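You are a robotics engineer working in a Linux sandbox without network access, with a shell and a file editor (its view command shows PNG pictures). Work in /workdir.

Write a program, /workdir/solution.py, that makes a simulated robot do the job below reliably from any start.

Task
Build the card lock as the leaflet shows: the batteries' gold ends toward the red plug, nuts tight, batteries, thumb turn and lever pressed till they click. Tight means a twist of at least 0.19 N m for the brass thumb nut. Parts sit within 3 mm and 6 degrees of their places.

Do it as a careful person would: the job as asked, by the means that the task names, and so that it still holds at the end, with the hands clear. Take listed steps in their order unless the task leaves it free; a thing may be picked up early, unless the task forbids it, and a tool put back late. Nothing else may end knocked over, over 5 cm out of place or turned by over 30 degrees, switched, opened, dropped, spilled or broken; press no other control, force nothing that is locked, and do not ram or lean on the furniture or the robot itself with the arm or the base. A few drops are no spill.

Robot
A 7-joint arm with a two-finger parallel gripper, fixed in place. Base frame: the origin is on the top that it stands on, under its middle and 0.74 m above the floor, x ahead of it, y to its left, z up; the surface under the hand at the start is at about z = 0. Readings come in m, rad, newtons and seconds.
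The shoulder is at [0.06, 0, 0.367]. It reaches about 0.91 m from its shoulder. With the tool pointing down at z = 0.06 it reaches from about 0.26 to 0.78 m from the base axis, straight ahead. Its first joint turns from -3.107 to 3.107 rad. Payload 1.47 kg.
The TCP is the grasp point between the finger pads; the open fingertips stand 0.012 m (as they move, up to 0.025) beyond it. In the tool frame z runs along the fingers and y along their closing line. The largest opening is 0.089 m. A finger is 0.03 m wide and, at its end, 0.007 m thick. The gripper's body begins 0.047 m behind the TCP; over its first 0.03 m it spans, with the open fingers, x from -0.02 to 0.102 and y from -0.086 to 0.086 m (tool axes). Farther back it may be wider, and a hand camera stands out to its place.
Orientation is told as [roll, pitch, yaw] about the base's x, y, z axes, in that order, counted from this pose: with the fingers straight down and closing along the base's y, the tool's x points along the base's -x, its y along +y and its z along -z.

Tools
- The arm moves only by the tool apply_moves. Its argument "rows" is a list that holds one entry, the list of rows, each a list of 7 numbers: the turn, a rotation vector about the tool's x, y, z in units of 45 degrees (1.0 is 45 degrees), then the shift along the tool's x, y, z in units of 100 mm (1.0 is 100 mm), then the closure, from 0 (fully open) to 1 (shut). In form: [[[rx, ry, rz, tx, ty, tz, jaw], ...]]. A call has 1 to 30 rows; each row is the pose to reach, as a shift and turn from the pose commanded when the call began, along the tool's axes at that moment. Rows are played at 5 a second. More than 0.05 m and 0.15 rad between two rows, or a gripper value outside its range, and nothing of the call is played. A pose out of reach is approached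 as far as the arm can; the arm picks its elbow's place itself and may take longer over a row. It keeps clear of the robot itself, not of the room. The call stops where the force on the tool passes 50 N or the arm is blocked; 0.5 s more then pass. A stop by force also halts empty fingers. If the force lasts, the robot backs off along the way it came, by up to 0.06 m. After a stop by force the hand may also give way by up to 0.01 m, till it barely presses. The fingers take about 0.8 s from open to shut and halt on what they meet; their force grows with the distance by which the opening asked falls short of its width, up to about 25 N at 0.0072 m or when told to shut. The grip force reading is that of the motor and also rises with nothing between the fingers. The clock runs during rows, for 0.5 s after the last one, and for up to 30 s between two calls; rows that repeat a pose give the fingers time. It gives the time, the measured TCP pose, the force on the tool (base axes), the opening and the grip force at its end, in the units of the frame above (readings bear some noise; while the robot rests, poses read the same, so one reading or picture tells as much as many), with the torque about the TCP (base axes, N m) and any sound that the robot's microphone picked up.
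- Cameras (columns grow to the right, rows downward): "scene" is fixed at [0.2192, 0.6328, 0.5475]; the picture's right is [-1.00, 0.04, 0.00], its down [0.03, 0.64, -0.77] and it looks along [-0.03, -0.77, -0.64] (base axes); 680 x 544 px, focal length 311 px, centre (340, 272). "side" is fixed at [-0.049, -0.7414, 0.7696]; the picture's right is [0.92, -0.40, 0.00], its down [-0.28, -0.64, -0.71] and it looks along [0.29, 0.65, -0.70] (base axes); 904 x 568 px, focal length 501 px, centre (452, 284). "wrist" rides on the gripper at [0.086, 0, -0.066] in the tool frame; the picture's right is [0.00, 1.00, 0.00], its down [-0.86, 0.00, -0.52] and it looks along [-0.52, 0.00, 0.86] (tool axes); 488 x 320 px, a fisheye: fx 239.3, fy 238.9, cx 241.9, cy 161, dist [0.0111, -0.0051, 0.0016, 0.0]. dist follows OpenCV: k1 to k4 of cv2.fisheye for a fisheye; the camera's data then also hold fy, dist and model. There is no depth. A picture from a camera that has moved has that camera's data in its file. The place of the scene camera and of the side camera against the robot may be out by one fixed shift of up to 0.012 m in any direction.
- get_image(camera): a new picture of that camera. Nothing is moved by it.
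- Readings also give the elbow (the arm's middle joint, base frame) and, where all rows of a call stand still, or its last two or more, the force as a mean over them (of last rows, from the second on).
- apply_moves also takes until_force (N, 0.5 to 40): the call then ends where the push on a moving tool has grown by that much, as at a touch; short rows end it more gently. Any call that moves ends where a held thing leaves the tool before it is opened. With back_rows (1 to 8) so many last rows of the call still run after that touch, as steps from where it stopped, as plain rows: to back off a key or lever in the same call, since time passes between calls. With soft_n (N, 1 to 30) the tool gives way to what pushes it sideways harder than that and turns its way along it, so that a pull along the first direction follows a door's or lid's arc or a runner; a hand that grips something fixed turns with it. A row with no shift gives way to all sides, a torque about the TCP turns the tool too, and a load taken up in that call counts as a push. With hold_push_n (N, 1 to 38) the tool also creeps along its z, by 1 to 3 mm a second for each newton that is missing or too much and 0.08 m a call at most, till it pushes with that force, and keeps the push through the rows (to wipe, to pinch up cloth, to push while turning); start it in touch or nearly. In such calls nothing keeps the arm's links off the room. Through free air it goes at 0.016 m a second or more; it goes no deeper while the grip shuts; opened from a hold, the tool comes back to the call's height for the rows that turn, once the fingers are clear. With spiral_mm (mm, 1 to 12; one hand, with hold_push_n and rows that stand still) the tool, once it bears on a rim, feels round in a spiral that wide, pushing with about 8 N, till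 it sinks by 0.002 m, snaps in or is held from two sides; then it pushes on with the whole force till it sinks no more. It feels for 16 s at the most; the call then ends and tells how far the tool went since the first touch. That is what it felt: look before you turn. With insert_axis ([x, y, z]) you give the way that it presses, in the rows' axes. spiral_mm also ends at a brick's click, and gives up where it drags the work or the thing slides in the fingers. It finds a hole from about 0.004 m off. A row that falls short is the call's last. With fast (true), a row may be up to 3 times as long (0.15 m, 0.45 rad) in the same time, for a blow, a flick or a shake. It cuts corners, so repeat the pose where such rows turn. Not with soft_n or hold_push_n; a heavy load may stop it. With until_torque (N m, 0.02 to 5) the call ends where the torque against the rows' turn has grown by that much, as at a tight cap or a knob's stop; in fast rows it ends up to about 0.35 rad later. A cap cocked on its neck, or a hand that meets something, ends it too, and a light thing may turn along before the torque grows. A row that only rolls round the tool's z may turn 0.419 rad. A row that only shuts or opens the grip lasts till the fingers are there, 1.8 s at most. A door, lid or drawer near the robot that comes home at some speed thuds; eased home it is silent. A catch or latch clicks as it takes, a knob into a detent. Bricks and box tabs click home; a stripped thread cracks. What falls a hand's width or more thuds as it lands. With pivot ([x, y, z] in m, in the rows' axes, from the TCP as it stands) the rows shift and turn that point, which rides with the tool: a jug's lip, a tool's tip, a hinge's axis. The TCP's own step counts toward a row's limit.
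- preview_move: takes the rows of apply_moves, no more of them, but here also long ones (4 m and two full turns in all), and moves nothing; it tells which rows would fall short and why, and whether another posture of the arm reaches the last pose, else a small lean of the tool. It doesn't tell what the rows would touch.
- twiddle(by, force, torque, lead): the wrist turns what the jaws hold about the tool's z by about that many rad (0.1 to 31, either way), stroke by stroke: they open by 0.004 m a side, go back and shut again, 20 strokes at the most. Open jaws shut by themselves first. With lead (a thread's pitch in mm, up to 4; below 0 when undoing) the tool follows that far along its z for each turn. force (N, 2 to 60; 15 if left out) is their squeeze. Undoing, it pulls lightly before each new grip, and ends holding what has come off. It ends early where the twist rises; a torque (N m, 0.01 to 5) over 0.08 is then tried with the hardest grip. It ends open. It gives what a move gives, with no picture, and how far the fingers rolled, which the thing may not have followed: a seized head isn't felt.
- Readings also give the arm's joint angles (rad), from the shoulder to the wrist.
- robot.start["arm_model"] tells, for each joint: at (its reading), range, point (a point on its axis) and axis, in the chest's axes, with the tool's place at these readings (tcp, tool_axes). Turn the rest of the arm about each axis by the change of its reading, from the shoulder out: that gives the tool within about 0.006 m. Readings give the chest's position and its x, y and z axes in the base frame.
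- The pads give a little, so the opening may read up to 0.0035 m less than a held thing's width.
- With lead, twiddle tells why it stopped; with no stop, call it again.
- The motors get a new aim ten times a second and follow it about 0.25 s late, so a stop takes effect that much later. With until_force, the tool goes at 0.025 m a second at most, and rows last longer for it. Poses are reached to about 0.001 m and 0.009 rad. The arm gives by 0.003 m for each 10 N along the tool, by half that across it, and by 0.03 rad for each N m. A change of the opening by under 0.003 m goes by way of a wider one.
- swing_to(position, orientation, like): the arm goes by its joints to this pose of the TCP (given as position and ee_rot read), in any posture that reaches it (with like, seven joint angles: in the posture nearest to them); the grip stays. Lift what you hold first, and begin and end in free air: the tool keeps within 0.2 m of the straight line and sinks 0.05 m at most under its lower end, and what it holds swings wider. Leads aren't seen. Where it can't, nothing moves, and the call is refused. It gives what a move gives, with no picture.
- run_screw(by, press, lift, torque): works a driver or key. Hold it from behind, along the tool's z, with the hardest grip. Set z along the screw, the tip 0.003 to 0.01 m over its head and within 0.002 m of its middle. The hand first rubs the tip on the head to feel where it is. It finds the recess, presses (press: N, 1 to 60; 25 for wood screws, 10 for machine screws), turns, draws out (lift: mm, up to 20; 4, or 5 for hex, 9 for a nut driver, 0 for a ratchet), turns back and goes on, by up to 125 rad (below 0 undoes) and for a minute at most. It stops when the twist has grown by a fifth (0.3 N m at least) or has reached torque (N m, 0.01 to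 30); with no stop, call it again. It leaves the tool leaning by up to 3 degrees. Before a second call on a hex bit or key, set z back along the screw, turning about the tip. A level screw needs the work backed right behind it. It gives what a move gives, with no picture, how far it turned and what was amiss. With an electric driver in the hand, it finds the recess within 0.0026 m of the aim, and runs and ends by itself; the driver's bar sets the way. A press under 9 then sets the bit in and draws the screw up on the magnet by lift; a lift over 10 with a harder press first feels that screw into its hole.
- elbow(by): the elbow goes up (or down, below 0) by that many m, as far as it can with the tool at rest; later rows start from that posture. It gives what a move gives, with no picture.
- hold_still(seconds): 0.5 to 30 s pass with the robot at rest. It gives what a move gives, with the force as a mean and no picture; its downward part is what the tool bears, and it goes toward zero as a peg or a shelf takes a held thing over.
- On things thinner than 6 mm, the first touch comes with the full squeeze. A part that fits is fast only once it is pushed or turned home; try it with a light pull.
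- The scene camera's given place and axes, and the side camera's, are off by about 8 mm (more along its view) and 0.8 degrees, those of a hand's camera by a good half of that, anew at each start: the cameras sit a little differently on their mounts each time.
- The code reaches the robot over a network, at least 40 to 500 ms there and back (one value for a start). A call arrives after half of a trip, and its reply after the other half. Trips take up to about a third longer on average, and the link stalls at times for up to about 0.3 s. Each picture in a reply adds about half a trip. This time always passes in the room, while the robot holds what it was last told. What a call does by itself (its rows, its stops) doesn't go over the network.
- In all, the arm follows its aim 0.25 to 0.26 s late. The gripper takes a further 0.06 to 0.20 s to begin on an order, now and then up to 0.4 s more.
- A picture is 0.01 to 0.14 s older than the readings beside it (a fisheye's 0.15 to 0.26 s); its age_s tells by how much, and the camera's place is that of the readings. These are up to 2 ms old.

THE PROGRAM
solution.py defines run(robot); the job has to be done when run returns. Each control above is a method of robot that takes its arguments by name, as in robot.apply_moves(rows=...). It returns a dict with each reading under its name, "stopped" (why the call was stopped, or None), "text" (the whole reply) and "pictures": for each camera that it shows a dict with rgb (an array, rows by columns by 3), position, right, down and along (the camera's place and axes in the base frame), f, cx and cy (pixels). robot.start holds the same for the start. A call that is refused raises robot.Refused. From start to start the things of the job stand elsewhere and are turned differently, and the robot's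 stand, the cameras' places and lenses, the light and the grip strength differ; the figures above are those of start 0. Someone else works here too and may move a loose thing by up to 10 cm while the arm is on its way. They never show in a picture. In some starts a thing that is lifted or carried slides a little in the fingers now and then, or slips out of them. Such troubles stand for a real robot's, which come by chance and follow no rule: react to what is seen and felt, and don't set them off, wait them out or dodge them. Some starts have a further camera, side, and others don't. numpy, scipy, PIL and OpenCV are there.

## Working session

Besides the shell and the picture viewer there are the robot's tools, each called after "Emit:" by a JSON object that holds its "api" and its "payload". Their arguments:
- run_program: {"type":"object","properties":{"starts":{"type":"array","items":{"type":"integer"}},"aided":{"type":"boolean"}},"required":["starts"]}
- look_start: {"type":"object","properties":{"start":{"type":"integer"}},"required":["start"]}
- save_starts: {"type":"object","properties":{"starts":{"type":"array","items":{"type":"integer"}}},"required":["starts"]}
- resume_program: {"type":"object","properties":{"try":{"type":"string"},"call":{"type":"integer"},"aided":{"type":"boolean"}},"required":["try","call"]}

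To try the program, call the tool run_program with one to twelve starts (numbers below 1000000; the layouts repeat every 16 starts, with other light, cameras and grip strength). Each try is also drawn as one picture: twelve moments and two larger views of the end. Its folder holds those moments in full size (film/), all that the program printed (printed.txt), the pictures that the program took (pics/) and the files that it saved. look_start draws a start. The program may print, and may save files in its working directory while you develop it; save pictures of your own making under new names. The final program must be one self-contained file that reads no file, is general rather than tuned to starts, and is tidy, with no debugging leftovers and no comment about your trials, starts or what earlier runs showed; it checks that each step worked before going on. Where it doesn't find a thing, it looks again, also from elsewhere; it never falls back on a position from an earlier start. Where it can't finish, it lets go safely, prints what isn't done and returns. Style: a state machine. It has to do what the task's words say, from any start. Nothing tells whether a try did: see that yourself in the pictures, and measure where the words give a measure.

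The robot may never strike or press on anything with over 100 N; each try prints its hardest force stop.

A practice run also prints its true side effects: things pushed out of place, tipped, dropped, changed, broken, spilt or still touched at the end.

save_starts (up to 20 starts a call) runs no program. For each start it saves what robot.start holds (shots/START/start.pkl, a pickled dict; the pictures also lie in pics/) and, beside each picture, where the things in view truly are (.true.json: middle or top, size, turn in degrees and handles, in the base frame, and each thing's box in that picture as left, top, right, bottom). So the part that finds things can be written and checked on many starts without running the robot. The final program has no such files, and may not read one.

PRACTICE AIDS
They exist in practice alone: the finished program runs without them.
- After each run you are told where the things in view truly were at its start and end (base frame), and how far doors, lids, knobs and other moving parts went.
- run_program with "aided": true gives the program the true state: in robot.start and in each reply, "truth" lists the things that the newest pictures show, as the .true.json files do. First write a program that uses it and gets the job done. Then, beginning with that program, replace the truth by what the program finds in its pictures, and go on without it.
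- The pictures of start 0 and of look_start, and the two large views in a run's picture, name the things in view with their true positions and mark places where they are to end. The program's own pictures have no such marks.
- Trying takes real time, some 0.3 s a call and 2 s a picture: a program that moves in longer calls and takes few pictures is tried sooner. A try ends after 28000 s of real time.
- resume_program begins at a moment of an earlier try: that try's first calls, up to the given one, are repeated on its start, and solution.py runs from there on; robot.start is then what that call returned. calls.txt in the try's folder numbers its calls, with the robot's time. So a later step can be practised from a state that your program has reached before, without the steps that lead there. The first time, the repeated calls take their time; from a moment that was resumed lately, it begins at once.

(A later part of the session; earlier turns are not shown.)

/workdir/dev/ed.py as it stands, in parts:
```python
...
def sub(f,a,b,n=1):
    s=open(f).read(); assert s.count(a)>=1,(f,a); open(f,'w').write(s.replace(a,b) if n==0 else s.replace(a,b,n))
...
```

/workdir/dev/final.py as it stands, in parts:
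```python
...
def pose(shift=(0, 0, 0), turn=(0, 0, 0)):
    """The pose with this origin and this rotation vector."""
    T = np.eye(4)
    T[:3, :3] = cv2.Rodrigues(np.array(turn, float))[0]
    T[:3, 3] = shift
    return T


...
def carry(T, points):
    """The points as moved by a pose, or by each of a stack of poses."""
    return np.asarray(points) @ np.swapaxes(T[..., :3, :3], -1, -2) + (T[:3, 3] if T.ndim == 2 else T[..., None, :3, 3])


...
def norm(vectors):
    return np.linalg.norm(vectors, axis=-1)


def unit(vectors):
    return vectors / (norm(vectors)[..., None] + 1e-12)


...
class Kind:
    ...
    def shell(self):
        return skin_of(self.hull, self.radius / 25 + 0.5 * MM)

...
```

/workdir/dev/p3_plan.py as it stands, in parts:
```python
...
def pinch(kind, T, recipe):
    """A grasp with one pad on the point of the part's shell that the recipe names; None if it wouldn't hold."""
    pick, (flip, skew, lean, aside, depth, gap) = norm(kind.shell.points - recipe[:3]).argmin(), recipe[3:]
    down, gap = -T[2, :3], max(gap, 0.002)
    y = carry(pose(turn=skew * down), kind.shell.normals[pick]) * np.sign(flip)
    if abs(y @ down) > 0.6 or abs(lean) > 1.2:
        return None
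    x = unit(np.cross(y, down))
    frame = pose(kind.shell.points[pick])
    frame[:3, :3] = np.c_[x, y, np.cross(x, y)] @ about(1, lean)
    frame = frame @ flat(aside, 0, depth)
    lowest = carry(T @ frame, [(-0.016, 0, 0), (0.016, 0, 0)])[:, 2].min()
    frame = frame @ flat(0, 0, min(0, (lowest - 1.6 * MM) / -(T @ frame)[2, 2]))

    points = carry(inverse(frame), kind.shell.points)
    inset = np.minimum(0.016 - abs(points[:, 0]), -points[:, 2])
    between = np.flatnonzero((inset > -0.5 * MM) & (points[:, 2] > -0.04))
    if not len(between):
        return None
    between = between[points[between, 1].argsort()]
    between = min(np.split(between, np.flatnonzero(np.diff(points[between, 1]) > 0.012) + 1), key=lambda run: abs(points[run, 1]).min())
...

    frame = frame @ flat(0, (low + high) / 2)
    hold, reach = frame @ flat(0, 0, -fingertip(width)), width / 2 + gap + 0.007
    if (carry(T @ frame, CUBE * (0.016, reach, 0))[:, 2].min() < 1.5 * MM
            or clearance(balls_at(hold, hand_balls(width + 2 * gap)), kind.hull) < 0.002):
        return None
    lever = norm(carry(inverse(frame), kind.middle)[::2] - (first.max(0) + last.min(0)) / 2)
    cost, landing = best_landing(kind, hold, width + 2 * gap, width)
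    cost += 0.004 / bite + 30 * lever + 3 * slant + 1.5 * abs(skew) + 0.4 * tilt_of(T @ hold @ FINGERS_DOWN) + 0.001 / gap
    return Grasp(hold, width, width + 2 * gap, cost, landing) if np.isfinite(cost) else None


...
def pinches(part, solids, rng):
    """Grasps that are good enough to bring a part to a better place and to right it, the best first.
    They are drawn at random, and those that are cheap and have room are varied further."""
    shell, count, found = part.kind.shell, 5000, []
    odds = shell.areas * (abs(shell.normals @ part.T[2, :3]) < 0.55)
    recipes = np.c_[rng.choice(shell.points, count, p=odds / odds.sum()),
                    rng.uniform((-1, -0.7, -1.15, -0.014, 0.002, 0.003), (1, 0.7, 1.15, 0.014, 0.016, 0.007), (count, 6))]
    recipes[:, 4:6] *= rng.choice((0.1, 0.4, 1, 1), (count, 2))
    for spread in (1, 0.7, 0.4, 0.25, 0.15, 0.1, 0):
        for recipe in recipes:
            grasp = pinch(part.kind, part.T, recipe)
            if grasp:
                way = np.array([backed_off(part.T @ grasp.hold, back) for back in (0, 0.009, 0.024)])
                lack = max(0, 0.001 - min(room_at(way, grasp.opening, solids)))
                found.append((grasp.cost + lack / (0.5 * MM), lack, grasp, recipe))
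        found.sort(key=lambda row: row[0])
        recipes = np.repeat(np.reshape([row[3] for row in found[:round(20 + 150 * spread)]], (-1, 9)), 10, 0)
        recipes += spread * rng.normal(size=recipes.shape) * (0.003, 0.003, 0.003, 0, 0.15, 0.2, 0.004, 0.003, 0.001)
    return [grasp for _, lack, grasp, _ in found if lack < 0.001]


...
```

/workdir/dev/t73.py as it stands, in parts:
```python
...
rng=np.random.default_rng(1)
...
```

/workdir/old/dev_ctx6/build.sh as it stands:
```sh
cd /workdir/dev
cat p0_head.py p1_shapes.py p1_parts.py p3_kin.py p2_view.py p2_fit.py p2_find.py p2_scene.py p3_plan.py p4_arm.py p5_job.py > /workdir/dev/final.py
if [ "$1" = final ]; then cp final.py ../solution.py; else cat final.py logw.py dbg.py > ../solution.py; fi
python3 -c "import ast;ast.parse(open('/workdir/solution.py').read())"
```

```bash
cd /workdir; cat dev/p0_head.py dev/p1_shapes.py dev/p1_parts.py
```

```text
"""Builds the card lock: a state machine that finds, fetches, fits and checks each part in the leaflet's order."""
import itertools
import re
from collections import namedtuple
from functools import cached_property

import cv2
import numpy as np
from scipy import ndimage
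from scipy.sparse.csgraph import dijkstra
from scipy.spatial import ConvexHull
from scipy.spatial.transform import Rotation

MM = 1e-3
PI = np.pi
UP = np.array([0.0, 0.0, 1.0])


# ---------------------------------------------------------------- poses (4 x 4 matrices)

def pose(shift=(0, 0, 0), turn=(0, 0, 0)):
    """The pose with this origin and this rotation vector."""
    T = np.eye(4)
    T[:3, :3] = cv2.Rodrigues(np.array(turn, float))[0]
    T[:3, 3] = shift
    return T


def flat(x, y, z=0.0, yaw=0.0):
    return pose((x, y, z), (0, 0, yaw))


def inverse(T):
    out = np.eye(4)
    out[:3, :3] = T[:3, :3].T
    out[:3, 3] = -T[:3, :3].T @ T[:3, 3]
    return out


def carry(T, points):
    """The points as moved by a pose, or by each of a stack of poses."""
    return np.asarray(points) @ np.swapaxes(T[..., :3, :3], -1, -2) + (T[:3, 3] if T.ndim == 2 else T[..., None, :3, 3])


def turned_about(point, turn):
    return pose(point, turn) @ pose(-np.array(point))


def turn_between(a, b):
    """The shortest turn from one direction to another."""
    axis = np.cross(a, b) + (1e-12, 0, 0)
    return axis / norm(axis) * np.arctan2(norm(axis), np.dot(a, b))


def shifted(T, by):
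    out = T.copy()
    out[:3, 3] += by
    return out


def turn_of(T):
    return Rotation.from_matrix(T[:3, :3]).as_rotvec()


def yaw_of(T):
    return np.arctan2(T[1, 0], T[0, 0])


def tilt_of(T):
    return np.arccos(np.clip(T[..., 2, 2], -1, 1))


def wrap(angle, period=2 * PI):
    return (angle + period / 2) % period - period / 2


def norm(vectors):
    return np.linalg.norm(vectors, axis=-1)


def unit(vectors):
    return vectors / (norm(vectors)[..., None] + 1e-12)


FINGERS_DOWN = np.diag([-1.0, 1.0, -1.0, 1.0])


def tool_pose(reading):
    T = np.eye(4)
    T[:3, :3] = Rotation.from_euler("xyz", reading["ee_rot"]).as_matrix()
    T[:3, 3] = reading["position"]
    return T @ FINGERS_DOWN


def angles_of(T):
    return Rotation.from_matrix((T @ FINGERS_DOWN)[:3, :3]).as_euler("xyz")


# ---------------------------------------------------------------- shapes

CUBE = np.array(list(itertools.product((-1, 0, 1), repeat=3)))


class Solid:
    """A box, or a cylinder about its own z. `edges` names those that show in a picture: top, sides, bottom."""

    def __init__(self, T, half, is_round=False, paint=None, edges=""):
        self.T, self.back, self.half = T, inverse(T), np.array(half, float)
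        self.is_round, self.paint, self.edges = is_round, paint, edges

    def placed(self, T):
        return Solid(T @ self.T, self.half, self.is_round, self.paint, self.edges)

    def distance(self, points):
        """Signed distances from its surface."""
        p = abs(carry(self.back, points))
        if self.is_round:
            d = np.stack([norm(p[..., :2]), p[..., 2]], -1) - self.half[1:]
        else:
            d = p - self.half
        return norm(np.maximum(d, 0)) + np.minimum(d.max(-1), 0)

    def entry(self, eye, points, shrink=0.0):
        """How far along the way from the eye to each point (1 at the point) it is entered; inf where it is missed."""
        half = self.half - shrink
        start = carry(self.back, eye)
        way = carry(self.back, points) - start + 1e-12
        a, b = (-half - start) / way, (half - start) / way
        near, far = np.minimum(a, b).max(-1), np.maximum(a, b).min(-1)
        if self.is_round:
            square = (way[..., :2] ** 2).sum(-1)
            middle = -(way[..., :2] @ start[:2]) / square
            reach = middle ** 2 - (start[:2] @ start[:2] - half[0] ** 2) / square
            root = np.sqrt(np.maximum(reach, 0))
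            near, far = np.maximum(near, middle - root), np.minimum(far, middle + root)
        return np.where((near < far) & (far > 0) & (half.min() > 0), near, np.inf)

    def outline(self, eye, spacing):
        """Points on the edges named, as seen from the eye, and the edges' directions there."""
        hx, hy, hz = self.half
        ex, ey, _ = carry(self.back, eye)

        def spread(half):
            count = int(np.clip(2 * half / spacing, 1, 40))
            return ((np.arange(count) + 1) / (count + 1) * 2 - 1) * half

        rows = []
        for z in [hz] * ("t" in self.edges) + [-hz] * ("b" in self.edges):
            if self.is_round:
                angles = np.linspace(0, 2 * PI, max(8, int(2 * PI * hx / spacing)), endpoint=False)
                rows += [(hx * c, hx * s, z, -s, c, 0) for c, s in zip(np.cos(angles), np.sin(angles))]
            else:
                rows += [(x, y, z, 1, 0, 0) for y in (-hy, hy) for x in spread(hx)]
                rows += [(x, y, z, 0, 1, 0) for x in (-hx, hx) for y in spread(hy)]
        if "s" in self.edges:
            if self.is_round:
                angles = np.arctan2(ey, ex) + np.array([-1, 1]) * np.arccos(min(1, hx / np.hypot(ex, ey)))
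                corners = zip(hx * np.cos(angles), hx * np.sin(angles))
            else:
                corners = [(i * hx, j * hy) for i in (-1, 1) for j in (-1, 1) if (i * ex > hx) != (j * ey > hy)]
            rows += [(x, y, z, 0, 0, 1) for x, y in corners for z in spread(hz)]
        rows = np.array(rows).reshape(-1, 6)
        return carry(self.T, rows[:, :3]), rows[:, 3:] @ self.T[:3, :3].T

    def surface(self, spacing):
        """A grid on its faces: rows of a point, the normal there and the area that the point stands for."""
        counts = np.clip(2 * self.half / spacing, 1 + 3 * self.is_round, 40).astype(int) + 1
        grid = np.array(list(itertools.product(*[np.linspace(-1, 1, count) for count in counts])))
        rows = []
        for axis, side in itertools.product(range(3), (-1, 1)):
            points = grid[grid[:, axis] == side]
            normals = np.tile(side * np.eye(3)[axis], (len(points), 1))
            if self.is_round:
                points[:, :2] = unit(points[:, :2]) * abs(points[:, :2]).max(1, keepdims=True)
                normals[:, :2] = points[:, :2] * (axis < 2)
            area = np.delete(self.half, axis).prod() * (PI if self.is_round else 4) / len(points)
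            rows.append(np.c_[carry(self.T, points * self.half), normals @ self.T[:3, :3].T, np.full(len(points), area)])
        return np.vstack(rows)


Skin = namedtuple("Skin", "points normals areas paints")


def skin_of(solids, spacing):
    """The outer surface of these solids."""
    rows, paints = [], []
    for k, solid in enumerate(solids):
        own = solid.surface(spacing)
        for j, other in enumerate(solids):
            own = own[other.distance(own[:, :3] + 0.1 * MM * own[:, 3:6]) > 0.15 * MM * (j > k)]
        rows.append(own)
        paints += [solid.paint or "mirror"] * len(own)
    rows = np.vstack(rows)
    return Skin(rows[:, :3], rows[:, 3:6], rows[:, 6], np.array(paints))


def box(x, y, length, width, bottom, top, paint=None, edges=""):
    """An upright box; this and the next two take millimetres."""
    half = np.array([length, width, top - bottom]) * MM / 2
    return Solid(flat(x * MM, y * MM, (bottom + top) * MM / 2), half, False, paint, edges)


def drum(x, y, diameter, bottom, top, paint=None, edges=""):
    half = np.array([diameter, diameter, top - bottom]) * MM / 2
    return Solid(flat(x * MM, y * MM, (bottom + top) * MM / 2), half, True, paint, edges)


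def rod(begin, end, diameter, paint=None, edges=""):
    begin, end = np.array(begin) * MM, np.array(end) * MM
    T = pose((begin + end) / 2, turn_between(UP, end - begin))
    return Solid(T, (diameter * MM / 2, diameter * MM / 2, norm(end - begin) / 2), True, paint, edges)


def placed(solids, T):
    return [solid.placed(T) for solid in solids]


def clearance(balls, solids):
    """The least gap between the solids and each set of balls (rows of x, y, z, radius)."""
    gap = np.full(balls.shape[:-2], 1.0)
    low, high = balls.reshape(-1, 4).min(0), balls.reshape(-1, 4).max(0)
    for solid in solids:
        outside = np.maximum(low[:3] - solid.T[:3, 3], solid.T[:3, 3] - high[:3]).clip(0)
        if norm(outside) < norm(solid.half) + high[3] + 0.05:
            gap = np.minimum(gap, (solid.distance(balls[..., :3]) - balls[..., 3]).min(-1))
    return gap


def hidden(points, eye, solids, shrink=0.3 * MM, depth=1.0):
    """Whether a solid lies on the way from the eye to each point, or on `depth` times that way."""
    covered = np.zeros(points.shape[:-1], bool)
    ways = unit(points - eye)
    for solid in solids:
        centre, size = solid.T[:3, 3] - eye, norm(solid.half - shrink)
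        near = ways @ centre > np.sqrt(centre @ centre - size ** 2) if norm(centre) > size else ~covered
        if near.any():
            covered[near] |= solid.entry(eye, points[near], shrink) < depth
    return covered


# ---------------------------------------------------------------- the things of the job
# Each kind is drawn in its own frame, in mm, with z = 0 at its underside. Once fitted, a part's axes are the lock's:
# x runs from the battery end to the hub end, y to the side that the lever points to.

# Where the fingers take a part. At yaw 0 they close along its y; tips is their height and gap their room on each side.
Grip = namedtuple("Grip", "x y yaw width tips gap cost", defaults=(6, 0.0))


class Kind:
    """A sort of thing: what it looks like, the room it takes, how often its shape repeats in a turn, its grips.
    Its twins are the other poses in which it has much the same colours; in as many rolls about its x it is the same."""

    def __init__(self, name, looks, hull, repeats=1, grips=(), count=1, twins=(), rolls=1):
        self.name, self.looks, self.hull, self.repeats, self.grips, self.count = name, looks, hull, repeats, grips, count
        self.twins = [np.eye(4), *twins]
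        self.corners = np.vstack([carry(solid.T, CUBE * solid.half) for solid in looks])
        self.radius, self.height = norm(self.corners[:, :2]).max(), self.corners[:, 2].max()
        self.is_round = looks[0].is_round and repeats > 2
        self.rolls = [turned_about(hull[0].T[:3, 3], (2 * PI * k / rolls, 0, 0)) for k in range(rolls)]

    @cached_property
    def shell(self):
        return skin_of(self.hull, self.radius / 25 + 0.5 * MM)

    @cached_property
    def middle(self):
        return np.average(self.shell.points, 0, self.shell.areas)

    @cached_property
    def facets(self):
        """The normals of its convex hull, each divided by that face's distance from its middle."""
        planes = np.unique(ConvexHull(self.shell.points - self.middle).equations.round(6), axis=0)
        return planes[:, :3] / -planes[:, 3:]

    def falls_to(self, downs):
        """Let go with these directions of its own pointing down, it topples until those returned do."""
        for _ in range(6):
            downs = self.facets[(downs @ self.facets.T).argmax(-1)]
        return unit(downs)

    @cached_property
    def rests(self):
        """Its directions that point down in the ways that it can lie on the table."""
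        return unit(np.unique(self.falls_to(self.facets).round(3), axis=0))

    def standing(self, down):
        """Its pose on the table, with this direction of its own pointing down and its middle over the origin."""
        return pose(UP * ((self.shell.points - self.middle) @ down).max(), turn_between(down, -UP)) @ pose(-self.middle)

    def righted(self, T):
        """The most upright of the poses that are the same as this one."""
        return min((T @ roll for roll in self.rolls), key=tilt_of)


class Thing:
    """Something in the room; grade tells how good the best view of it was, trust how well it matched there."""

    def __init__(self, kind, T, grade=np.inf, trust=1.0):
        self.kind, self.T, self.grade, self.trust = kind, T, grade, trust
        self.area, self.match, self.visits = 0.0, 0.0, 0

    @property
    def is_sure(self):
        return self.trust > 1.3 - 0.06 * self.visits and self.grade > 2.2

    def looks(self):
        return placed(self.kind.looks, self.T)

    def hull(self):
        return placed(self.kind.hull, self.T)


def pair(size):
    return (-size, size)


def all_round(width, tips):
    return [Grip(0, 0, yaw, width, tips) for yaw in np.arange(12) * PI / 12]


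STANDOFFS = ((-3, -17), (-3, 17), (19, 17))
BASE = Kind(
    "lock base",
    [box(0, 0, 360, 100, 0, 45, "wood"), box(0, 0, 312.5, 60.8, 45, 47.5, "plate", "t"),
     drum(100, 0, 22.1, 47, 58.4, "hub", "t"), box(100, 0, 8.1, 8.1, 58.4, 58.4, "dark", "t"), box(50, 0, 7, 4, 47, 86)]
    + [drum(x, 0, 9.6, 47, 70.5) for x in pair(143)] + [drum(x, 0, 5.8, 70.5, 89) for x in pair(143)],
    [box(0, 0, 360, 100, 0, 45), box(0, 0, 410, 30, 0, 6), box(0, 0, 312, 60, 45, 47), drum(100, 0, 22, 47, 58),
     box(50, 0, 7, 4, 47, 86), box(50, 0, 33, 27, 47, 52)]
    + [drum(x, 0, 9.6, 47, 70.5) for x in pair(143)] + [drum(x, 0, 5.8, 70.5, 89) for x in pair(143)]
    + [drum(x, y, 3, 47, 59) for x, y in STANDOFFS] + [drum(x, 0, 4, 47, 56) for x in (-116, -60)])
LEAFLET_SLOPE = pose(turn=(PI / 3, 0, 0))
LEAFLET = Kind(
    "leaflet", [box(0, 153, 420, 306, -3, 0, "paper").placed(LEAFLET_SLOPE), box(0, 96, 420, 193, 0, 3, "paper")],
    [box(0, 153, 436, 322, -10, 6).placed(LEAFLET_SLOPE), box(0, 96, 426, 199, 0, 5), box(0, 140, 300, 120, 0, 140)])
TRAY = Kind(
    "tray", [box(0, 0, 134, 71, 0, 4, "pine", "t")],
    [box(0, 0, 134, 71, 0, 4)] + [box(x, y, 7, 3, 4, 7) for x in pair(22.5) + pair(59) for y in pair(13.7) + pair(31)], 2)
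BLOCK = Kind(
    "spindle's block",
    [box(0, 0, 35.7, 35.7, 0, 18, "pine", "ts"), box(0, 0, 8, 8, 18, 50)],
    [box(0, 0, 36, 36, 0, 19), box(0, 0, 8, 8, 0, 50)], 4)
MOTOR = Kind(
    "motor unit",
    [box(0, 0, 25.8, 41.6, 0, 18, "white", "ts")] + [drum(0, 0, 9, z, z, "dark", "t") for z in (0, 18)]
    + [drum(0, y, 10, 18, 18.7, "steel", "t") for y in pair(13.5)],
    [box(0, 0, 26, 42, 0, 18.5)], 2, [Grip(0, 0, 0, 41.6, 5), Grip(0, 0, PI / 2, 26, 7.5, 6, 0.2)])
SPINDLE = Kind(
    "spindle", [box(0, 0, 8, 8, 0, 44, "steel", "s"), box(0, 0, 5, 5, 44, 46, "steel")], [box(0, 0, 8, 8, 0, 46)], 4,
    [Grip(0, 0, yaw, 8, 24, 10) for yaw in (0, PI / 2)], rolls=2)
CAM = Kind(
    "cam", [drum(0, 0, 31.8, 0, 11, "brass", "ts")] + [box(0, 0, 8.6, 8.6, z, z, "dark", "t") for z in (0, 11)],
    [drum(0, 0, 32, 0, 11)], 4, all_round(31.8, 2.5), twins=[flat(0, 0, 0, k * PI / 12) for k in range(1, 6)], rolls=2)
BOARD = Kind(
    "reader board",
    [box(0, 0, 34, 46.4, 0, 1.4, "green", "t"), box(0, 0, 16, 18, 1.6, 14, "steel", "t"),
     box(10, -17, 10, 8, 1.6, 7, "white", "t")] + [drum(x - 8, y, 4.5, 1.6, 1.6, None, "t") for x, y in STANDOFFS],
    [box(0, 0, 34, 46, 0, 2), box(0, 0, 16, 18, 0, 14), box(10, -17, 10, 8, 0, 7)], 1,
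    [Grip(0, 0, PI / 2, 16, 8.5), Grip(0, 0, 0, 18, 8.5, 6, 0.1)])
HOLDER = Kind(
    "battery holder",
    [box(0, 0, 111.4, 52.3, 0, 2.8, "black", "t"), box(49.8, 0, 5.8, 8.2, 3, 15.6, "red", "t")]
    + [box(x, 0, 2, 52.3, 3, 17, "black", "t") for x in pair(54.7)]
    + [box(x, y, 5.5, 3, 3, 12, "black") for x in (-45, -9, 9, 45) for y in (-24, -6, 6, 24)],
    [box(0, 0, 112, 52, 0, 3), box(0, 0, 23.5, 52, 0, 13)] + [box(x, 0, 14, 52, 0, 16.6) for x in pair(49)], 1,
    [Grip(0, 0, 0, 52, 1.5)])
BATTERY = Kind(
    "battery", [rod((-24.7, 0, 7), (9.7, 0, 7), 13.6, "blue", "sbt"), rod((9.7, 0, 7), (23.4, 0, 7), 13.6, "brass", "st")],
    [rod((-25, 0, 7), (25, 0, 7), 14)], 1,
    [Grip(0, 0, 0, 14, 4.5), Grip(0, 0, 0, 14, 4.5, 3, 0.5)], 4, rolls=72)
COVER = Kind(
    "cover",
    [box(0, 0, 312, 60, 0, 27, "grey", "t"), box(-60, 0, 89, 43.5, 27, 27, "label", "t"),
     drum(50, 0, 8.6, 27, 27, "dark", "t"), drum(100, 0, 12.5, 27, 27, "dark", "t")]
    + [drum(x, 0, 6.2, 27, 27, "dark", "t") for x in pair(143)],
    [box(0, 0, 312, 60, 0, 27)], 1, [Grip(x, 0, 0, 60, 9, 5, abs(x) / 40) for x in (0, -15, 15)])
NUT = Kind(
    "nut",
    [drum(0, 0, 24.5, 4, 13.7, "brass", "ts"), drum(0, 0, 12.4, 0, 4, "brass")]
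    + [drum(0, 0, 5.8, z, z, "dark", "t") for z in (0, 13.7)],
    [drum(0, 0, 24.5, 4, 14), drum(0, 0, 12.5, 0, 4)], 24, all_round(24.5, 3), 2)
THUMB_TURN = Kind(
    "thumb turn", [drum(0, 0, 21.7, 0, 15.5, "steel", "ts"), box(0, 0, 9.4, 30, 15.5, 27, "steel", "t")],
    [drum(0, 0, 22, 0, 15.5), box(0, 0, 9, 32, 15.5, 28.5)], 2, [Grip(0, 0, PI / 2, 9, 16.5, 8)])
LEVER = Kind(
    "lever",
    [drum(0, 0, 24, 0, 38, "steel", "s"), drum(0, 0, 21, 38, 39.7, "steel", "t"),
     rod((0, 12, 30), (0, 100, 30), 15.8, "steel", "s"), drum(0, 105, 15, 0, 33, "steel")],
    [drum(0, 0, 24, 0, 40), rod((0, 0, 30), (0, 113, 30), 16), drum(0, 105, 16, 0, 32)], 1,
    [Grip(0, y, PI / 2, 16, 21, 8, abs(y - 40) / 40) for y in (40, 32, 55)], twins=[flat(0, 0.101, 0, PI), flat(0, 0.004), flat(0, -0.004)])

# The leaflet's steps: a part, its seat on the lock, how far above the seat it first meets the lock (rise) and comes to
# rest (rest), and how it is made fast from there. A part with play on its seat has to be centred to within `leeway`;
# the thumb turn's catch only holds if the cover's hole is centred on the tail pin.
Step = namedtuple("Step", "kind seat rise rest fastening leeway", defaults=(0.0, None, None))
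TAIL_PIN = np.array([0.05, 0, 0.047])
STEPS = ([Step(MOTOR, flat(0.05, 0, 0.047), 0.039, leeway=0.0016), Step(SPINDLE, flat(0.1, 0, 0.047), 0.011),
          Step(CAM, flat(0.1, 0, 0.058), 0.035), Step(BOARD, flat(0.008, 0, 0.052), 0.008),
          Step(HOLDER, flat(-0.074, 0, 0.047), 0.009)]
         + [Step(BATTERY, flat(-0.074 + x, y, 0.0507), 0.0135, 0.0047, "press") for x in pair(0.027) for y in pair(0.015)]
         + [Step(COVER, flat(0, 0, 0.047), 0.046, leeway=0.00045)]
         + [Step(NUT, flat(x, 0, 0.074), 0.0155, 0.0065, "thread") for x in pair(0.143)]
         + [Step(THUMB_TURN, flat(0.05, 0, 0.074), 0.014, 0.001, "push"),
            Step(LEVER, flat(0.1, 0, 0.074), 0.019, 0.001, "push")])
```

```bash
cd /workdir; sed -n 278,322p dev/p5_job.py; cat dev/p4_arm.py; cat dev/t73.py; cat dev/drops.py
```

```text
        for thing in self.scene.of_kind(kind):
            if is_near(kind, thing.T, planned):
                self.source, thing.T = thing, nearest_twin(kind, thing.T, planned)
                return True
        self.suspect(planned[:3, 3], 0.13)
        return False

    def approach(self):
        """Measures the part from close by, twice on the way down, and follows it if it has moved a little."""
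        arm = self.arm
        for distance in (0.025, 0.004):
            if self.source is not self.stray and not self.measure_source():
                arm.must_move(backed_off(self.part_at(self.source).T @ self.grasp.hold), rest=0)
                return self.survey
            self.part = self.part_at(self.source)
            T = self.part.T @ self.grasp.hold
            if distance > 0.01:
                arm.must_move(backed_off(T, distance + 0.02), rest=0)
                arm.must_move(backed_off(T, distance), step=0.01, until_force=6.0)
        self.reach(T)
        return self.take

    def reach(self, T):
        """The last of the way to a grasp."""
        self.arm.must_move(self.arm.corrected(backed_off(T, 0.004)), step=0.004, until_force=6.0)
        self.arm.move(self.arm.corrected(T), step=0.002, until_force=4.0)

    def grip(self, slack=0.003):
        arm, part = self.arm, self.part
        held, arm.has_clicked = inverse(arm.at) @ part.T, False
        arm.open_to(0)
        if arm.width < 0.003 or not -0.0015 - slack < arm.width - self.grasp.width < slack:
            raise Setback(f"the fingers closed to {arm.width / MM:.0f} mm on the {part.kind.name}")
        self.held = centred(part.kind, held, self.grasp)

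    def take(self):
        arm = self.arm
        self.grip(0.003 if self.after_take == self.bring else 0.004 + 0.25 * self.grasp.width)
        self.scene.things = [thing for thing in self.scene.things if thing is not self.source or thing.kind is BLOCK]
        self.focus, self.is_astray, self.stray = self.part.T[:3, 3], True, None
        self.tries = self.hunts = 0
        arm.must_move(shifted(backed_off(arm.aim, 0.016), UP * 0.004), step=0.005, rest=0)
        arm.must_move(backed_off(arm.aim, BACK_OFF - 0.02))
        return self.after_take



# ---------------------------------------------------------------- driving the arm

class Setback(Exception):
    """A move or a check didn't work out."""


class OutOfReach(Setback):
    """The arm couldn't follow a straight move from its present posture."""


class Arm:
    """The robot's controls in terms of poses. `aim` is the pose commanded, `at` the pose measured."""

    def __init__(self, robot):
        self.robot, self.jaw, self.has_clicked = robot, 0.0, False
        self.note(robot.start)
        self.aim = self.at.copy()

    def note(self, reply):
        self.at, self.q = tool_pose(reply), np.array(reply["joint angles"])
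        self.width, self.force = reply["grip_width"], np.array(reply["ft_force"])
        self.stopped = reply["stopped"] or ""
        self.fell_short = any("out of reach" in name for name in reply)
        for sound in re.findall("snap|click|pop", str(reply.get("heard"))):
            self.has_clicked = sound != "pop"

    def call(self, control, **arguments):
        self.note(getattr(self.robot, control)(**arguments))
        if self.stopped or self.fell_short:
            self.aim = self.at.copy()
        if "left the tool" in self.stopped:
            raise Setback("the part slipped out of the fingers")
        if self.fell_short:
            raise OutOfReach("a pose was out of reach")

    def move(self, T, step=0.015, rest=1, **options):
        """Goes straight to the pose; tells whether it got there without a stop."""
        way = inverse(self.aim) @ T
        turn, shift = turn_of(way), way[:3, 3]
        count = max(1, int(np.ceil(max(norm(shift) / step, norm(turn) / 0.1))))
        done = min(count, 30 - rest)
        rows = [[*(turn * k / count / (PI / 4)).tolist(), *(shift * k / count / 0.1).tolist(), self.jaw]
                for k in range(1, done + 1)]
        self.call("apply_moves", rows=[rows + rows[-1:] * rest], **options)
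        if self.stopped:
            return False
        self.aim = self.aim @ pose(shift * done / count, turn * done / count)
        return done == count or self.move(T, step, rest, **options)

    def must_move(self, T, **options):
        if not self.move(T, **options):
            raise Setback(f"the hand was stopped: {self.stopped}")

    def rise(self, height, **options):
        self.must_move(shifted(self.aim, UP * height), **options)

    def push(self, T, force, step=0.0015):
        """Goes toward the pose until the push has grown to this force, and then stops leaning."""
        if self.move(T, step, until_force=force) and norm((self.aim - self.at)[:3, 3]) > 0.002:
            self.move(self.at)

    def corrected(self, T, gain=0.8):
        """The pose to command for T, given how far the hand now lies off its aim."""
        off = inverse(self.at) @ self.aim
        return T @ pose(gain * off[:3, 3].clip(-0.003, 0.003), gain * turn_of(off).clip(-0.02, 0.02))

    def swing(self, q):
        """Goes to a posture close by; tells whether the robot agreed to."""
        T = links(q[None])[3][0]
        try:
            self.call("swing_to", position=T[:3, 3].tolist(), orientation=angles_of(T).tolist(), like=q.tolist())
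        except self.robot.Refused:
            return False
        if self.stopped:
            raise Setback(f"the arm was stopped: {self.stopped}")
        self.aim = T
        return True

    def open_to(self, width):
        jaw = float(np.clip(1 - width / WIDEST, 0, 1))
        if jaw != self.jaw:
            self.jaw = jaw
            self.move(self.aim)

    def screw(self, torque):
        """Turns what is between the fingers for a while; tells whether the twist has reached the torque."""
        self.call("twiddle", by=31.0, force=15.0, torque=torque, lead=1.0)
        self.aim, self.jaw = self.at.copy(), 1 - self.width / WIDEST
        if self.width < 0.015:
            raise Setback("the fingers lost what they were turning")
        return "torque asked for" in self.stopped

    def picture(self):
        self.call("hold_still", seconds=0.5)
        return self.robot.get_image(camera="wrist")["pictures"]["wrist"]["rgb"]
exec(open('/workdir/dev/tw.py').read())
import sys
rng=np.random.default_rng(1)
for kind in [globals()[k] for k in sys.argv[1:]]:
    seen={}
    for d in kind.rests:
        T=kind.standing(d); x,y,z=kind.righted(T)[2,:3]; seen.setdefault((round(5*z),round(2*wrap(np.arctan2(y,x)+.01,2*PI/kind.repeats)*np.hypot(x,y)*(not kind.is_round))),T)
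    for key,T in seen.items():
        if key[0]==5: continue
        T=flat(.4,0)@T; t0=time.time(); G=pinches(Thing(kind,T),[],rng); g=G[0] if G else None
        if g:
            end=kind.falls_to(-g.landing[2:3,:3])[0]; d=lambda T:round(np.degrees(tilt_of(T)))
            print(kind.name,d(kind.righted(T)),T[2,:3],f'-> c{g.cost:.1f} w{g.width*1e3:.0f} gap{(g.opening-g.width)*500:.0f} lean',d(T@g.hold@FINGERS_DOWN),d(g.landing@g.hold@FINGERS_DOWN),'lands',d(kind.righted(g.landing)),'ends',d(kind.righted(kind.standing(end))),'hover',round(carry(g.landing,kind.shell.points)[:,2].min()*1e3,1),f'{time.time()-t0:.0f}s',flush=True)
        else: print(kind.name,T[2,:3],'none')

# dev only: takes each part in turn, lets it fall, and has the job recover it up to the point of carrying it to its seat
_LIMIT=800
def _HOOK(job,robot,name,st={}):
    arm=job.arm
    if name=='choose' and not st:
        st['rng']=rng=np.random.default_rng(int(abs(job.scene.base.T[0,3])*1e7)%100000); order=[STEPS[i] for i in (0,1,2,3,4,5,9,10,12,13)]
        job.todo=[order[i] for i in rng.permutation(10)]; job.todo.sort(key=lambda s:s.kind is COVER); st['dropped']=False; job.begin_step(); return job.survey
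    if name=='finish' and len(job.todo)>1:
        _say('  GAVE UP',job.step.kind.name); print('gave up',job.step.kind.name); job.todo.pop(0); job.begin_step(); job.held=None; st['dropped']=False; return job.survey
    if name=='bring' and st['dropped']:
        _say('  RECOVERED',job.step.kind.name); print('recovered',job.step.kind.name)
        job.set_down(); job.scene.things.append(Thing(job.step.kind,flat(*(job.focus-0)[:2],0,yaw_of(arm.at@inverse(job.grasp.hold)))@flat(*-job.step.kind.middle[:2]),3.0,1.6))
        job.todo.pop(0); job.begin_step(); st['dropped']=False
        if not job.todo: return job.finish
        job.before=[(q,v) for q,v,_ in job.look_at_lock()]
        return job.survey
    if name=='bring':
        rng=st['rng']; kind=job.step.kind
        for _ in range(200):
            over=rng.random()<0.4 and kind is not COVER
            p=carry(job.scene.base.T,(rng.uniform(-.17,.17),rng.uniform(-.05,.05),rng.uniform(.11,.14))) if over else carry(flat(.06,0,0,rng.uniform(-1.2,1.2)),(rng.uniform(.28,.55),0,rng.uniform(.07,.15)))
            if not job.scene.on_table(p,0.2): continue
            T=flat(*p,rng.uniform(-PI,PI))@pose(turn=np.r_[rng.normal(0,0.45 if kind is not COVER else .1,2),0])@FINGERS_DOWN
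            sp=job.space()
            if clearance(balls_at(T,sp.balls),sp.solids)<0.024 or tilt_of(T@FINGERS_DOWN)>1.0: continue
            q,cost=sp.posture(T,arm.q,0.3,0.03)
            if cost<2 and job.travel(q): break
        st['dropped']=True; _say('  DROP',kind.name,(carry(inverse(job.scene.base.T),arm.at[:3,3])*1e3).round(),np.degrees(tilt_of(arm.at@FINGERS_DOWN)).round())
        arm.open_to(job.grasp.width+0.012); job.focus=arm.at[:3,3]
        raise Setback('dropped on purpose')
```

```bash
cd /workdir; cat dev/p3_kin.py | sed -n 1,110p; cat dev/dbg.py; cat dev/build.sh
```

```text
# ---------------------------------------------------------------- the robot's body

SHOULDER = np.array([0.06, 0.0, 0.367])
UPPER_ARM = np.array([0.0525, 0.0, 0.293])
FOREARM = np.array([-0.0775, 0.0, 0.3425])
WRIST_TO_TCP = np.array([-0.076, 0.0, 0.247])
JOINT_LOW = np.array([-2.9, -1.5, -2.9, 0.6, -2.98, -1.2, -2.95])
JOINT_HIGH = np.array([2.9, 1.9, 2.9, 3.1, 2.98, 2.0, 2.95])
WIDEST = 0.0887
STAND = [box(0, 43, 277, 347, 68, 102), drum(0, 0, 226, 0, 70), drum(60, 0, 130, 100, 114),
         drum(60, 0, 104, 100, 270), drum(60, 0, 140, 270, 430), drum(-90, 170, 90, 100, 1500)]


def about(axis, angles):
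    """Rotation matrices about the y (1) or the z axis (2)."""
    c, s = np.cos(angles), np.sin(angles)
    R = np.zeros(np.shape(angles) + (3, 3))
    i, j = (axis + 1) % 3, (axis + 2) % 3
    R[..., axis, axis], R[..., i, i], R[..., j, j], R[..., j, i], R[..., i, j] = 1, c, c, s, -s
    return R


def links(q):
    """For rows of joint angles: the elbow, the wrist, the forearm's axes and the tool's pose."""
    upper = about(2, q[:, 0]) @ about(1, q[:, 1]) @ about(2, q[:, 2])
    fore = upper @ about(1, q[:, 3])
    hand = fore @ about(2, q[:, 4]) @ about(1, q[:, 5])
    elbow = SHOULDER + upper @ UPPER_ARM
    wrist = elbow + fore @ FOREARM
    T = np.tile(np.eye(4), (len(q), 1, 1))
    T[:, :3, :3], T[:, :3, 3] = hand @ about(2, q[:, 6] + PI), wrist + hand @ WRIST_TO_TCP
    return elbow, wrist, fore, T


def postures(T):
    """The joint angles that give this tool pose, one row for each of many places of the elbow."""
    def axes(a, b):
        return np.stack([a, b, np.cross(a, b)], -1)

    q7 = np.tile(np.linspace(JOINT_LOW[6], JOINT_HIGH[6], 170), 2)
    side = np.repeat([1.0, -1.0], len(q7) // 2)
    hand = T[:3, :3] @ about(2, -q7 - PI)
    reach = T[:3, 3] - hand @ WRIST_TO_TCP - SHOULDER
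    bend = (norm(reach) ** 2 - UPPER_ARM @ UPPER_ARM - FOREARM @ FOREARM) / (2 * norm(UPPER_ARM) * norm(FOREARM))
    q4 = np.arccos(bend.clip(-1, 1)) + np.arctan2(*UPPER_ARM[::2]) - np.arctan2(*FOREARM[::2])
    own_line, own_forearm = unit(UPPER_ARM + about(1, q4) @ FOREARM), about(1, q4)[:, :, 2]
    along = (own_line * own_forearm).sum(1)
    own_aside = own_forearm - along[:, None] * own_line
    line, hinge = unit(reach), hand[:, :, 1]
    slant = (line * hinge).sum(1)
    square = hinge - slant[:, None] * line
    swivel = -along * slant / (norm(own_aside) * norm(square) + 1e-12)
    aside = (swivel[:, None] * unit(square)
             + (side * np.sqrt(1 - swivel.clip(-1, 1) ** 2))[:, None] * np.cross(line, unit(square)))
    upper = axes(line, aside) @ axes(own_line, unit(own_aside)).transpose(0, 2, 1)
    wrist = (upper @ about(1, q4)).transpose(0, 2, 1) @ hand
    q = np.stack([np.arctan2(upper[:, 1, 2], upper[:, 0, 2]), np.arccos(upper[:, 2, 2].clip(-1, 1)),
                  np.arctan2(upper[:, 2, 1], -upper[:, 2, 0]), q4, np.arctan2(-wrist[:, 0, 1], wrist[:, 1, 1]),
                  np.arctan2(-wrist[:, 2, 0], wrist[:, 2, 2]), q7], 1)[(abs(bend) < 1) & (abs(swivel) < 1)]
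    mirrored = q.copy()
    mirrored[:, [0, 2]], mirrored[:, 1] = wrap(q[:, [0, 2]] + PI), -q[:, 1]
    q = np.vstack([q, mirrored])
    return q[((q >= JOINT_LOW) & (q <= JOINT_HIGH)).all(1)]


def strain(q):
    """How far postures are from the plain one, with the elbow up and the joints clear of their ends."""
    room = np.minimum(q - JOINT_LOW, JOINT_HIGH - q)
    return 0.6 * abs(q[:, 2]) + 0.4 * abs(q[:, 4]) + (1 - room / [.3, .3, .3, .1, .3, .3, .4]).clip(0).sum(1) * 0.5


def fingertip(width):
    """How far the fingertips stand beyond the TCP at this opening."""
    return np.sqrt(0.055 ** 2 - (width / 2 - 0.0089) ** 2) - 0.030


def finger_balls(width):
    """The fingers as balls, in the tool's frame."""
    pad, tip = width / 2 / MM, fingertip(width) / MM
    rows = [(x, pad + 3.5, tip - back, 3.5) for x in (-13, -6.5, 0, 6.5, 13) for back in (3.5, 12)]
    rows += [(x, pad + 6, tip - back, 6) for x in (-10, 0, 10) for back in (22, 32)]
    rows += [(x, pad + 10, tip - 46, 10) for x in (-6, 6)] + [(x, pad + 26, tip - 61, 16) for x in (-4, 4)]
    rows += [(0, (pad + 26 + 35) / 2, (tip - 61 - 91) / 2, 20)]
    return np.vstack([rows, np.array(rows) * [1, -1, 1, 1]]) * MM


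BODY_BALLS = np.array([(0, 20, -70, 20), (0, -20, -70, 20), (0, 18, -107, 36), (0, -18, -107, 36), (0, 0, -140, 45),
                       (0, 0, -180, 45), (0, 0, -225, 50), (-48, 0, -120, 25), (-48, 0, -145, 25), (93, 0, -79, 25),
                       (65, 0, -108, 15), (0, 46, -145, 38), (0, -46, -145, 38)]) * MM


def hand_balls(width):
    return np.vstack([finger_balls(width), BODY_BALLS])


def balls_at(T, balls):
    """The balls carried by one pose or by a stack of them."""
    centres = carry(T, balls[:, :3])
    return np.concatenate([centres, np.broadcast_to(balls[:, 3:], centres.shape[:-1] + (1,))], -1)


def arm_balls(q):
    """The forearm and the wrist as balls, for rows of joint angles."""
    elbow, wrist, fore, _ = links(q)
    centres = np.stack([elbow, wrist - 0.24 * fore[:, :, 2], wrist - 0.16 * fore[:, :, 2],
                        wrist - 0.08 * fore[:, :, 2], wrist], 1)
    sizes = np.broadcast_to(np.array([0.07, 0.05, 0.05, 0.055, 0.06])[:, None], (len(q), 5, 1))
    return np.concatenate([centres, sizes], -1)


import os as _os, io as _io
_log=open('log.txt','w')
def _say(*a): print(*a,file=_log,flush=True)
_STD={'stopped','text','time','position','ee_rot','ft_force','wrist_torque','grip_width','grip_force','joint angles','elbow',"joints allow a turn about the tool's z of",'chest position','chest axes','truth','pictures','mean force','stops so far'}
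_NAMES={'square spindle':SPINDLE,'brass cam':CAM,'motor unit':MOTOR,'reader board':BOARD,'battery holder':HOLDER,'lock cover':COVER,'blue battery':BATTERY,'brass thumb nut':NUT,'thumb turn':THUMB_TURN,'lever handle':LEVER}
_G={k:v for k,v in globals().items() if isinstance(v,Kind) or (isinstance(v,type) and v.__module__==Job.__module__)}
_G.update({f'step{i}':s for i,s in enumerate(STEPS)})
_IDS={id(v):k for k,v in _G.items()}
class _P(_pickle.Pickler):
    def persistent_id(s,o): return _IDS.get(id(o))
class _U(_pickle.Unpickler):
    def persistent_load(s,k): return _G[k]
def _snapshot(job,n,name):
    d={k:v for k,v in job.__dict__.items() if k not in('arm','camera','views','before','evidence') and not callable(v)}; d['before']=[(q,v and (v.rgb,v.tool)) for q,v in job.before] if name in('recover','survey','begin_hunt') else [(q,None) for q,_ in job.before]; d['_after']=getattr(job.after_take,'__name__',None)
    _os.makedirs('snap',exist_ok=True)
    with open(f'snap/{n}_{name}.pkl','wb') as f: _P(f).dump((d,job.camera.mount,job.camera.table_tone,job.arm.aim,job.arm.jaw))
def run(robot):
    robot=Logged(robot); first=None
    if robot.start['time']>0:
        src,n,first=open('/workdir/dev/resume.txt').read().split()
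        start=_pickle.load(open(f'/workdir/runs/{src}/calls.pkl','rb'))[2]
        if 'pictures' not in start or not start['pictures']: start=_pickle.load(open(f'/workdir/runs/{src}/origin.pkl','rb'))
        _pickle.dump(start,open('origin.pkl','wb'))
        now=robot.start; robot.start=start; job=Job(robot)
        d,job.camera.mount,job.camera.table_tone,job.arm.aim,job.arm.jaw=_U(open(f'/workdir/runs/{src}/snap/{n}_{first}.pkl','rb')).load()
        d['before']=[(q,v and View(job.camera,*v,WIDEST)) for q,v in d['before']]; job.__dict__.update(d); robot.n=int(n); job.arm.call('hold_still',seconds=0.5)
    else: job=Job(robot)
    note=job.arm.note; cur=['']; clock=[0]; t0=_time.time()
    def noted(reply):
        note(reply); a=job.arm; clock[0]=reply['time']
        if cur[0]=='align' and job.held is not None and reply.get('truth'):
            P=a.at@job.held; c=[t for t in reply['truth'] if _NAMES.get(t['name']) is job.part.kind]
            if c: t=min(c,key=lambda t:norm(P[:2,3]-t['centre'][:2])); _say('    inhand',(a.at[:3,:3].T@(np.r_[t['centre'][:2],t['foot_top_z'][0]]-carry(P,(0,0.0505*(job.part.kind is LEVER),0)))*1e3).round(1),'tilt',t['tilt'])
        extra={k:v for k,v in reply.items() if k not in _STD and not k.startswith('stopped in')}
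        if cur[0] in _VERBOSE or a.stopped or extra:
            s=f'    #{robot.n} t{reply["time"]:.0f} z{a.at[2,3]*1e3:.1f} F{a.force.round()} w{a.width*1e3:.1f}'
            if job.target is not None and job.held is not None:
                D=inverse(job.target)@a.at@job.held; s+=f' d{(D[:3,3]*1e3).round(1)} r{(turn_of(D)*1e3).round()}'
            st=a.stopped or ''
            _say(s,'TOUCH' if 'by as much as was asked' in st else st[:150],extra or '')
    job.arm.note=noted
    def wrap_state(name):
        f=getattr(job,name)
        def g(*a,**k):
            cur[0]=name; kind=job.todo[0].kind.name if job.todo else ''; robot.tag=(name,kind,len(job.todo))
            if clock[0]>_LIMIT+(robot.start['time'] if first else 0): print('TIME CAP'); return None
            _say(f'#{robot.n}',name,kind,f't{clock[0]:.0f} r{_time.time()-t0:.0f}'); _snapshot(job,robot.n,name)
            _pickle.dump(('state',{},dict(mount=job.camera.mount,tone=job.camera.table_tone,base=job.scene.base and job.scene.base.T,held=job.held,target=job.target,part=job.part and job.part.T,grasp=job.grasp and tuple(job.grasp),things=[(t.kind.name,t.T,t.grade,t.trust) for t in job.scene.things]),robot.tag,0),robot.f)
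            try:
                if name in('approach','set_down') and job.after_take==job.set_down: _say('    pinch',f'w{job.grasp.width*1e3:.0f} cost {job.grasp.cost:.1f} lean',np.degrees([tilt_of(job.source.T@job.grasp.hold@FINGERS_DOWN),tilt_of(job.grasp.landing@job.grasp.hold@FINGERS_DOWN)]).round(),'lands',np.degrees(tilt_of(job.step.kind.righted(job.grasp.landing))).round())
                return (_HOOK(job,robot,name) if _HOOK else None) or f(*a,**k)
            except Setback as e: _say('  SETBACK',e); raise
        g.__name__=name; setattr(job,name,g)
    for name in _STATES: wrap_state(name)
    ms=job.measure_seat
    def measured(rows):
        c,m=ms(rows); _say('    seat',f'{c:.2f}',job.datum[:3,:3].T@m*1e3,'click',job.arm.has_clicked)
        if job.step.kind in(NUT,THUMB_TURN):
            fit=refine(COVER.looks[:2],job.datum@flat(0,0,.047),[v for _,v,_ in rows],ON_SEAT,(3,2,1.5,1.5)); _say('    cover',(carry(inverse(job.datum)@fit.T,(.05,0,0))[:2]-(.05,0))*1e3)
        return c,m
    job.measure_seat=measured
    best,weigh=Locator.best,Locator.weigh
    def _weigh(L,*a): g=weigh(L,*a); L.__dict__.setdefault('log',[]).append(g); return g
    def _best(L,seats):
        g=best(L,seats); c=carry(g.T,L.kind.middle); B=inverse(job.scene.base.T); d=lambda g:f'[{np.degrees(tilt_of(g.T)):.0f}d v{g.votes*1e6:.0f} e{g.edges:.0f} c{g.certainty:.2f} d{g.doubt:.2f}]'
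        tr=[t for t in robot.truth or [] if _NAMES.get(t['name']) is L.kind]; t=min(tr,key=lambda t:norm(L.point-t['centre']),default=None)
        other=max([h for h in L.log if abs(tilt_of(h.T)-tilt_of(g.T))>0.3],key=lambda h:h.votes/max(abs(g.votes),1e-6)+.8*h.edges/max(abs(g.edges),1)-h.doubt,default=None)
        lo,hi=carry(g.T,L.kind.shell.points).min(0),carry(g.T,L.kind.shell.points).max(0)
        _say('    found',d(g),(carry(B,c)*1e3).round(),'n',len(L.evidence),'next',other and d(other),'TRUE' if t else '',t and (t['tilt'],((lo+hi)/2-t['centre']).round(4)*1e3))
        return g
    Locator.best,Locator.weigh=_best,_weigh
    if first: job.after_take=getattr(job,job._after or 'bring'); job.find_lock=getattr(job,first)
    if _os.path.exists('/workdir/dev/exp.py') and first: exec(open('/workdir/dev/exp.py').read(),{**globals(),**locals()}); return
    job.run()
_STATES='find_lock calibrate record survey start_afresh choose approach take set_down bring align lower insert centre tighten release press verify regrip begin_hunt hunt inspect recover finish'.split()
_LIMIT=2600
_VERBOSE=('insert','centre','release','press','tighten','regrip')
_HOOK=None
cd /workdir/dev
cat p0_head.py p1_shapes.py p1_parts.py p3_kin.py p2_view.py p2_fit.py p2_find.py p2_scene.py p2_stray.py p3_plan.py p4_arm.py p5_job.py > /workdir/dev/final.py
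if [ "$1" = final ]; then cp final.py ../solution.py; else cat final.py logw.py dbg.py $1 > ../solution.py; fi
python3 -c "import ast;ast.parse(open('/workdir/solution.py').read())"
```

```bash
cd /workdir/dev; cat ed.py; cat tw.py | head -30; python3 - <<'E'
exec(open('/workdir/dev/ed.py').read())
f='p3_plan.py'
sub(f,'''    pick, (flip, skew, lean, aside, depth, gap) = norm(kind.shell.points - recipe[:3]).argmin(), recipe[3:]
    down, gap = -T[2, :3], max(gap, 0.002)
    y = carry(pose(turn=skew * down), kind.shell.normals[pick]) * np.sign(flip)
''','''    pick, (flip, skew, roll, lean, aside, depth, gap) = norm(kind.shell.points - recipe[:3]).argmin(), recipe[3:]
    down, gap = -T[2, :3], max(gap, 0.002)
    y = unit(carry(pose(turn=skew * down), kind.shell.normals[pick]) + roll * down) * np.sign(flip)
''')
sub(f,'''    lowest = carry(T @ frame, [(-0.016, 0, 0), (0.016, 0, 0)])[:, 2].min()
''','''    lowest = carry(T @ frame, [(-0.016, 0, 0), (0.016, 0, 0)])[:, 2].min()
''')
sub(f,'''1.5 * abs(skew) +''','''1.5 * abs(skew) + 0.5 * abs(roll) +''')
sub(f,'''                    rng.uniform((-1, -0.7, -1.15, -0.014, 0.002, 0.003), (1, 0.7, 1.15, 0.014, 0.016, 0.007), (count, 6))]
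    recipes[:, 4:6] *= rng.choice((0.1, 0.4, 1, 1), (count, 2))''','''                    rng.uniform((-1, -0.7, -0.4, -1.15, -0.014, 0.002, 0.002), (1, 0.7, 0.4, 1.15, 0.014, 0.016, 0.007), (count, 7))]
    recipes[:, 4:7] *= rng.choice((0.1, 0.4, 1, 1), (count, 3))''')
sub(f,'(-1, 9)), 10, 0)','(-1, 10)), 10, 0)')
sub(f,'(0.003, 0.003, 0.003, 0, 0.15, 0.2, 0.004, 0.003, 0.001)','(0.003, 0.003, 0.003, 0, 0.15, 0.1, 0.2, 0.004, 0.003, 0.001)')
E
bash build.sh; timeout 500 python3 t73.py LEVER
```

```text
import os; os.chdir('/workdir/dev')
def sub(f,a,b,n=1):
    s=open(f).read(); assert s.count(a)>=1,(f,a); open(f,'w').write(s.replace(a,b) if n==0 else s.replace(a,b,n))
def between(f,a,b,new):
    s=open(f).read(); i=s.index(a); j=s.index(b,i) if b else len(s); open(f,'w').write(s[:i]+new+s[j:])
for f in ('p0_head','p1_shapes','p1_parts','p3_kin','p3_plan'): exec(open(f'/workdir/dev/{f}.py').read())
import pickle,time
np.set_printoptions(precision=2,suppress=True,linewidth=200)
NAMES={'square spindle':SPINDLE,'brass cam':CAM,'motor unit':MOTOR,'reader board':BOARD,'battery holder':HOLDER,'lock cover':COVER,'blue battery':BATTERY,'brass thumb nut':NUT,'thumb turn':THUMB_TURN,'lever handle':LEVER,'leaflet':LEAFLET}
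OFF={LEVER:flat(0,-0.0505),LEAFLET:flat(0,-0.0965)}
U=pickle.load(open('/workdir/dev/layouts.pkl','rb'))
def layout(i):
    B=U[i][-1][1]; th=[Thing(NAMES[n],B@T@OFF.get(NAMES[n],np.eye(4))) for n,T in U[i][:-1]]
    if not any(t.kind is LEAFLET for t in th): th.append(Thing(LEAFLET,B@flat(0.02,0.2)))
    th+=[Thing(BASE,B),Thing(BLOCK,B@flat(0.26,-0.04))]
    return B,th
lever 90 [ 1.   -0.04  0.  ] -> c2.6 w16 gap4 lean 9 68 lands 13 ends 0 hover 0.0 3s
lever 179 [ 0.   -0.02 -1.  ] -> c5.6 w24 gap7 lean 30 60 lands 90 ends 90 hover -0.0 6s
lever 90 [ 0. -1.  0.] -> c1.2 w16 gap5 lean 38 56 lands 0 ends 0 hover -0.0 5s
lever 90 [-1.   -0.04  0.  ] -> c2.5 w16 gap3 lean 11 68 lands 11 ends 0 hover -0.0 3s
```

```bash
cd /workdir/dev; sed -i 's/^_LIMIT=800/_LIMIT=1500/' drops.py; bash build.sh drops.py
```

```text
(no output)
```

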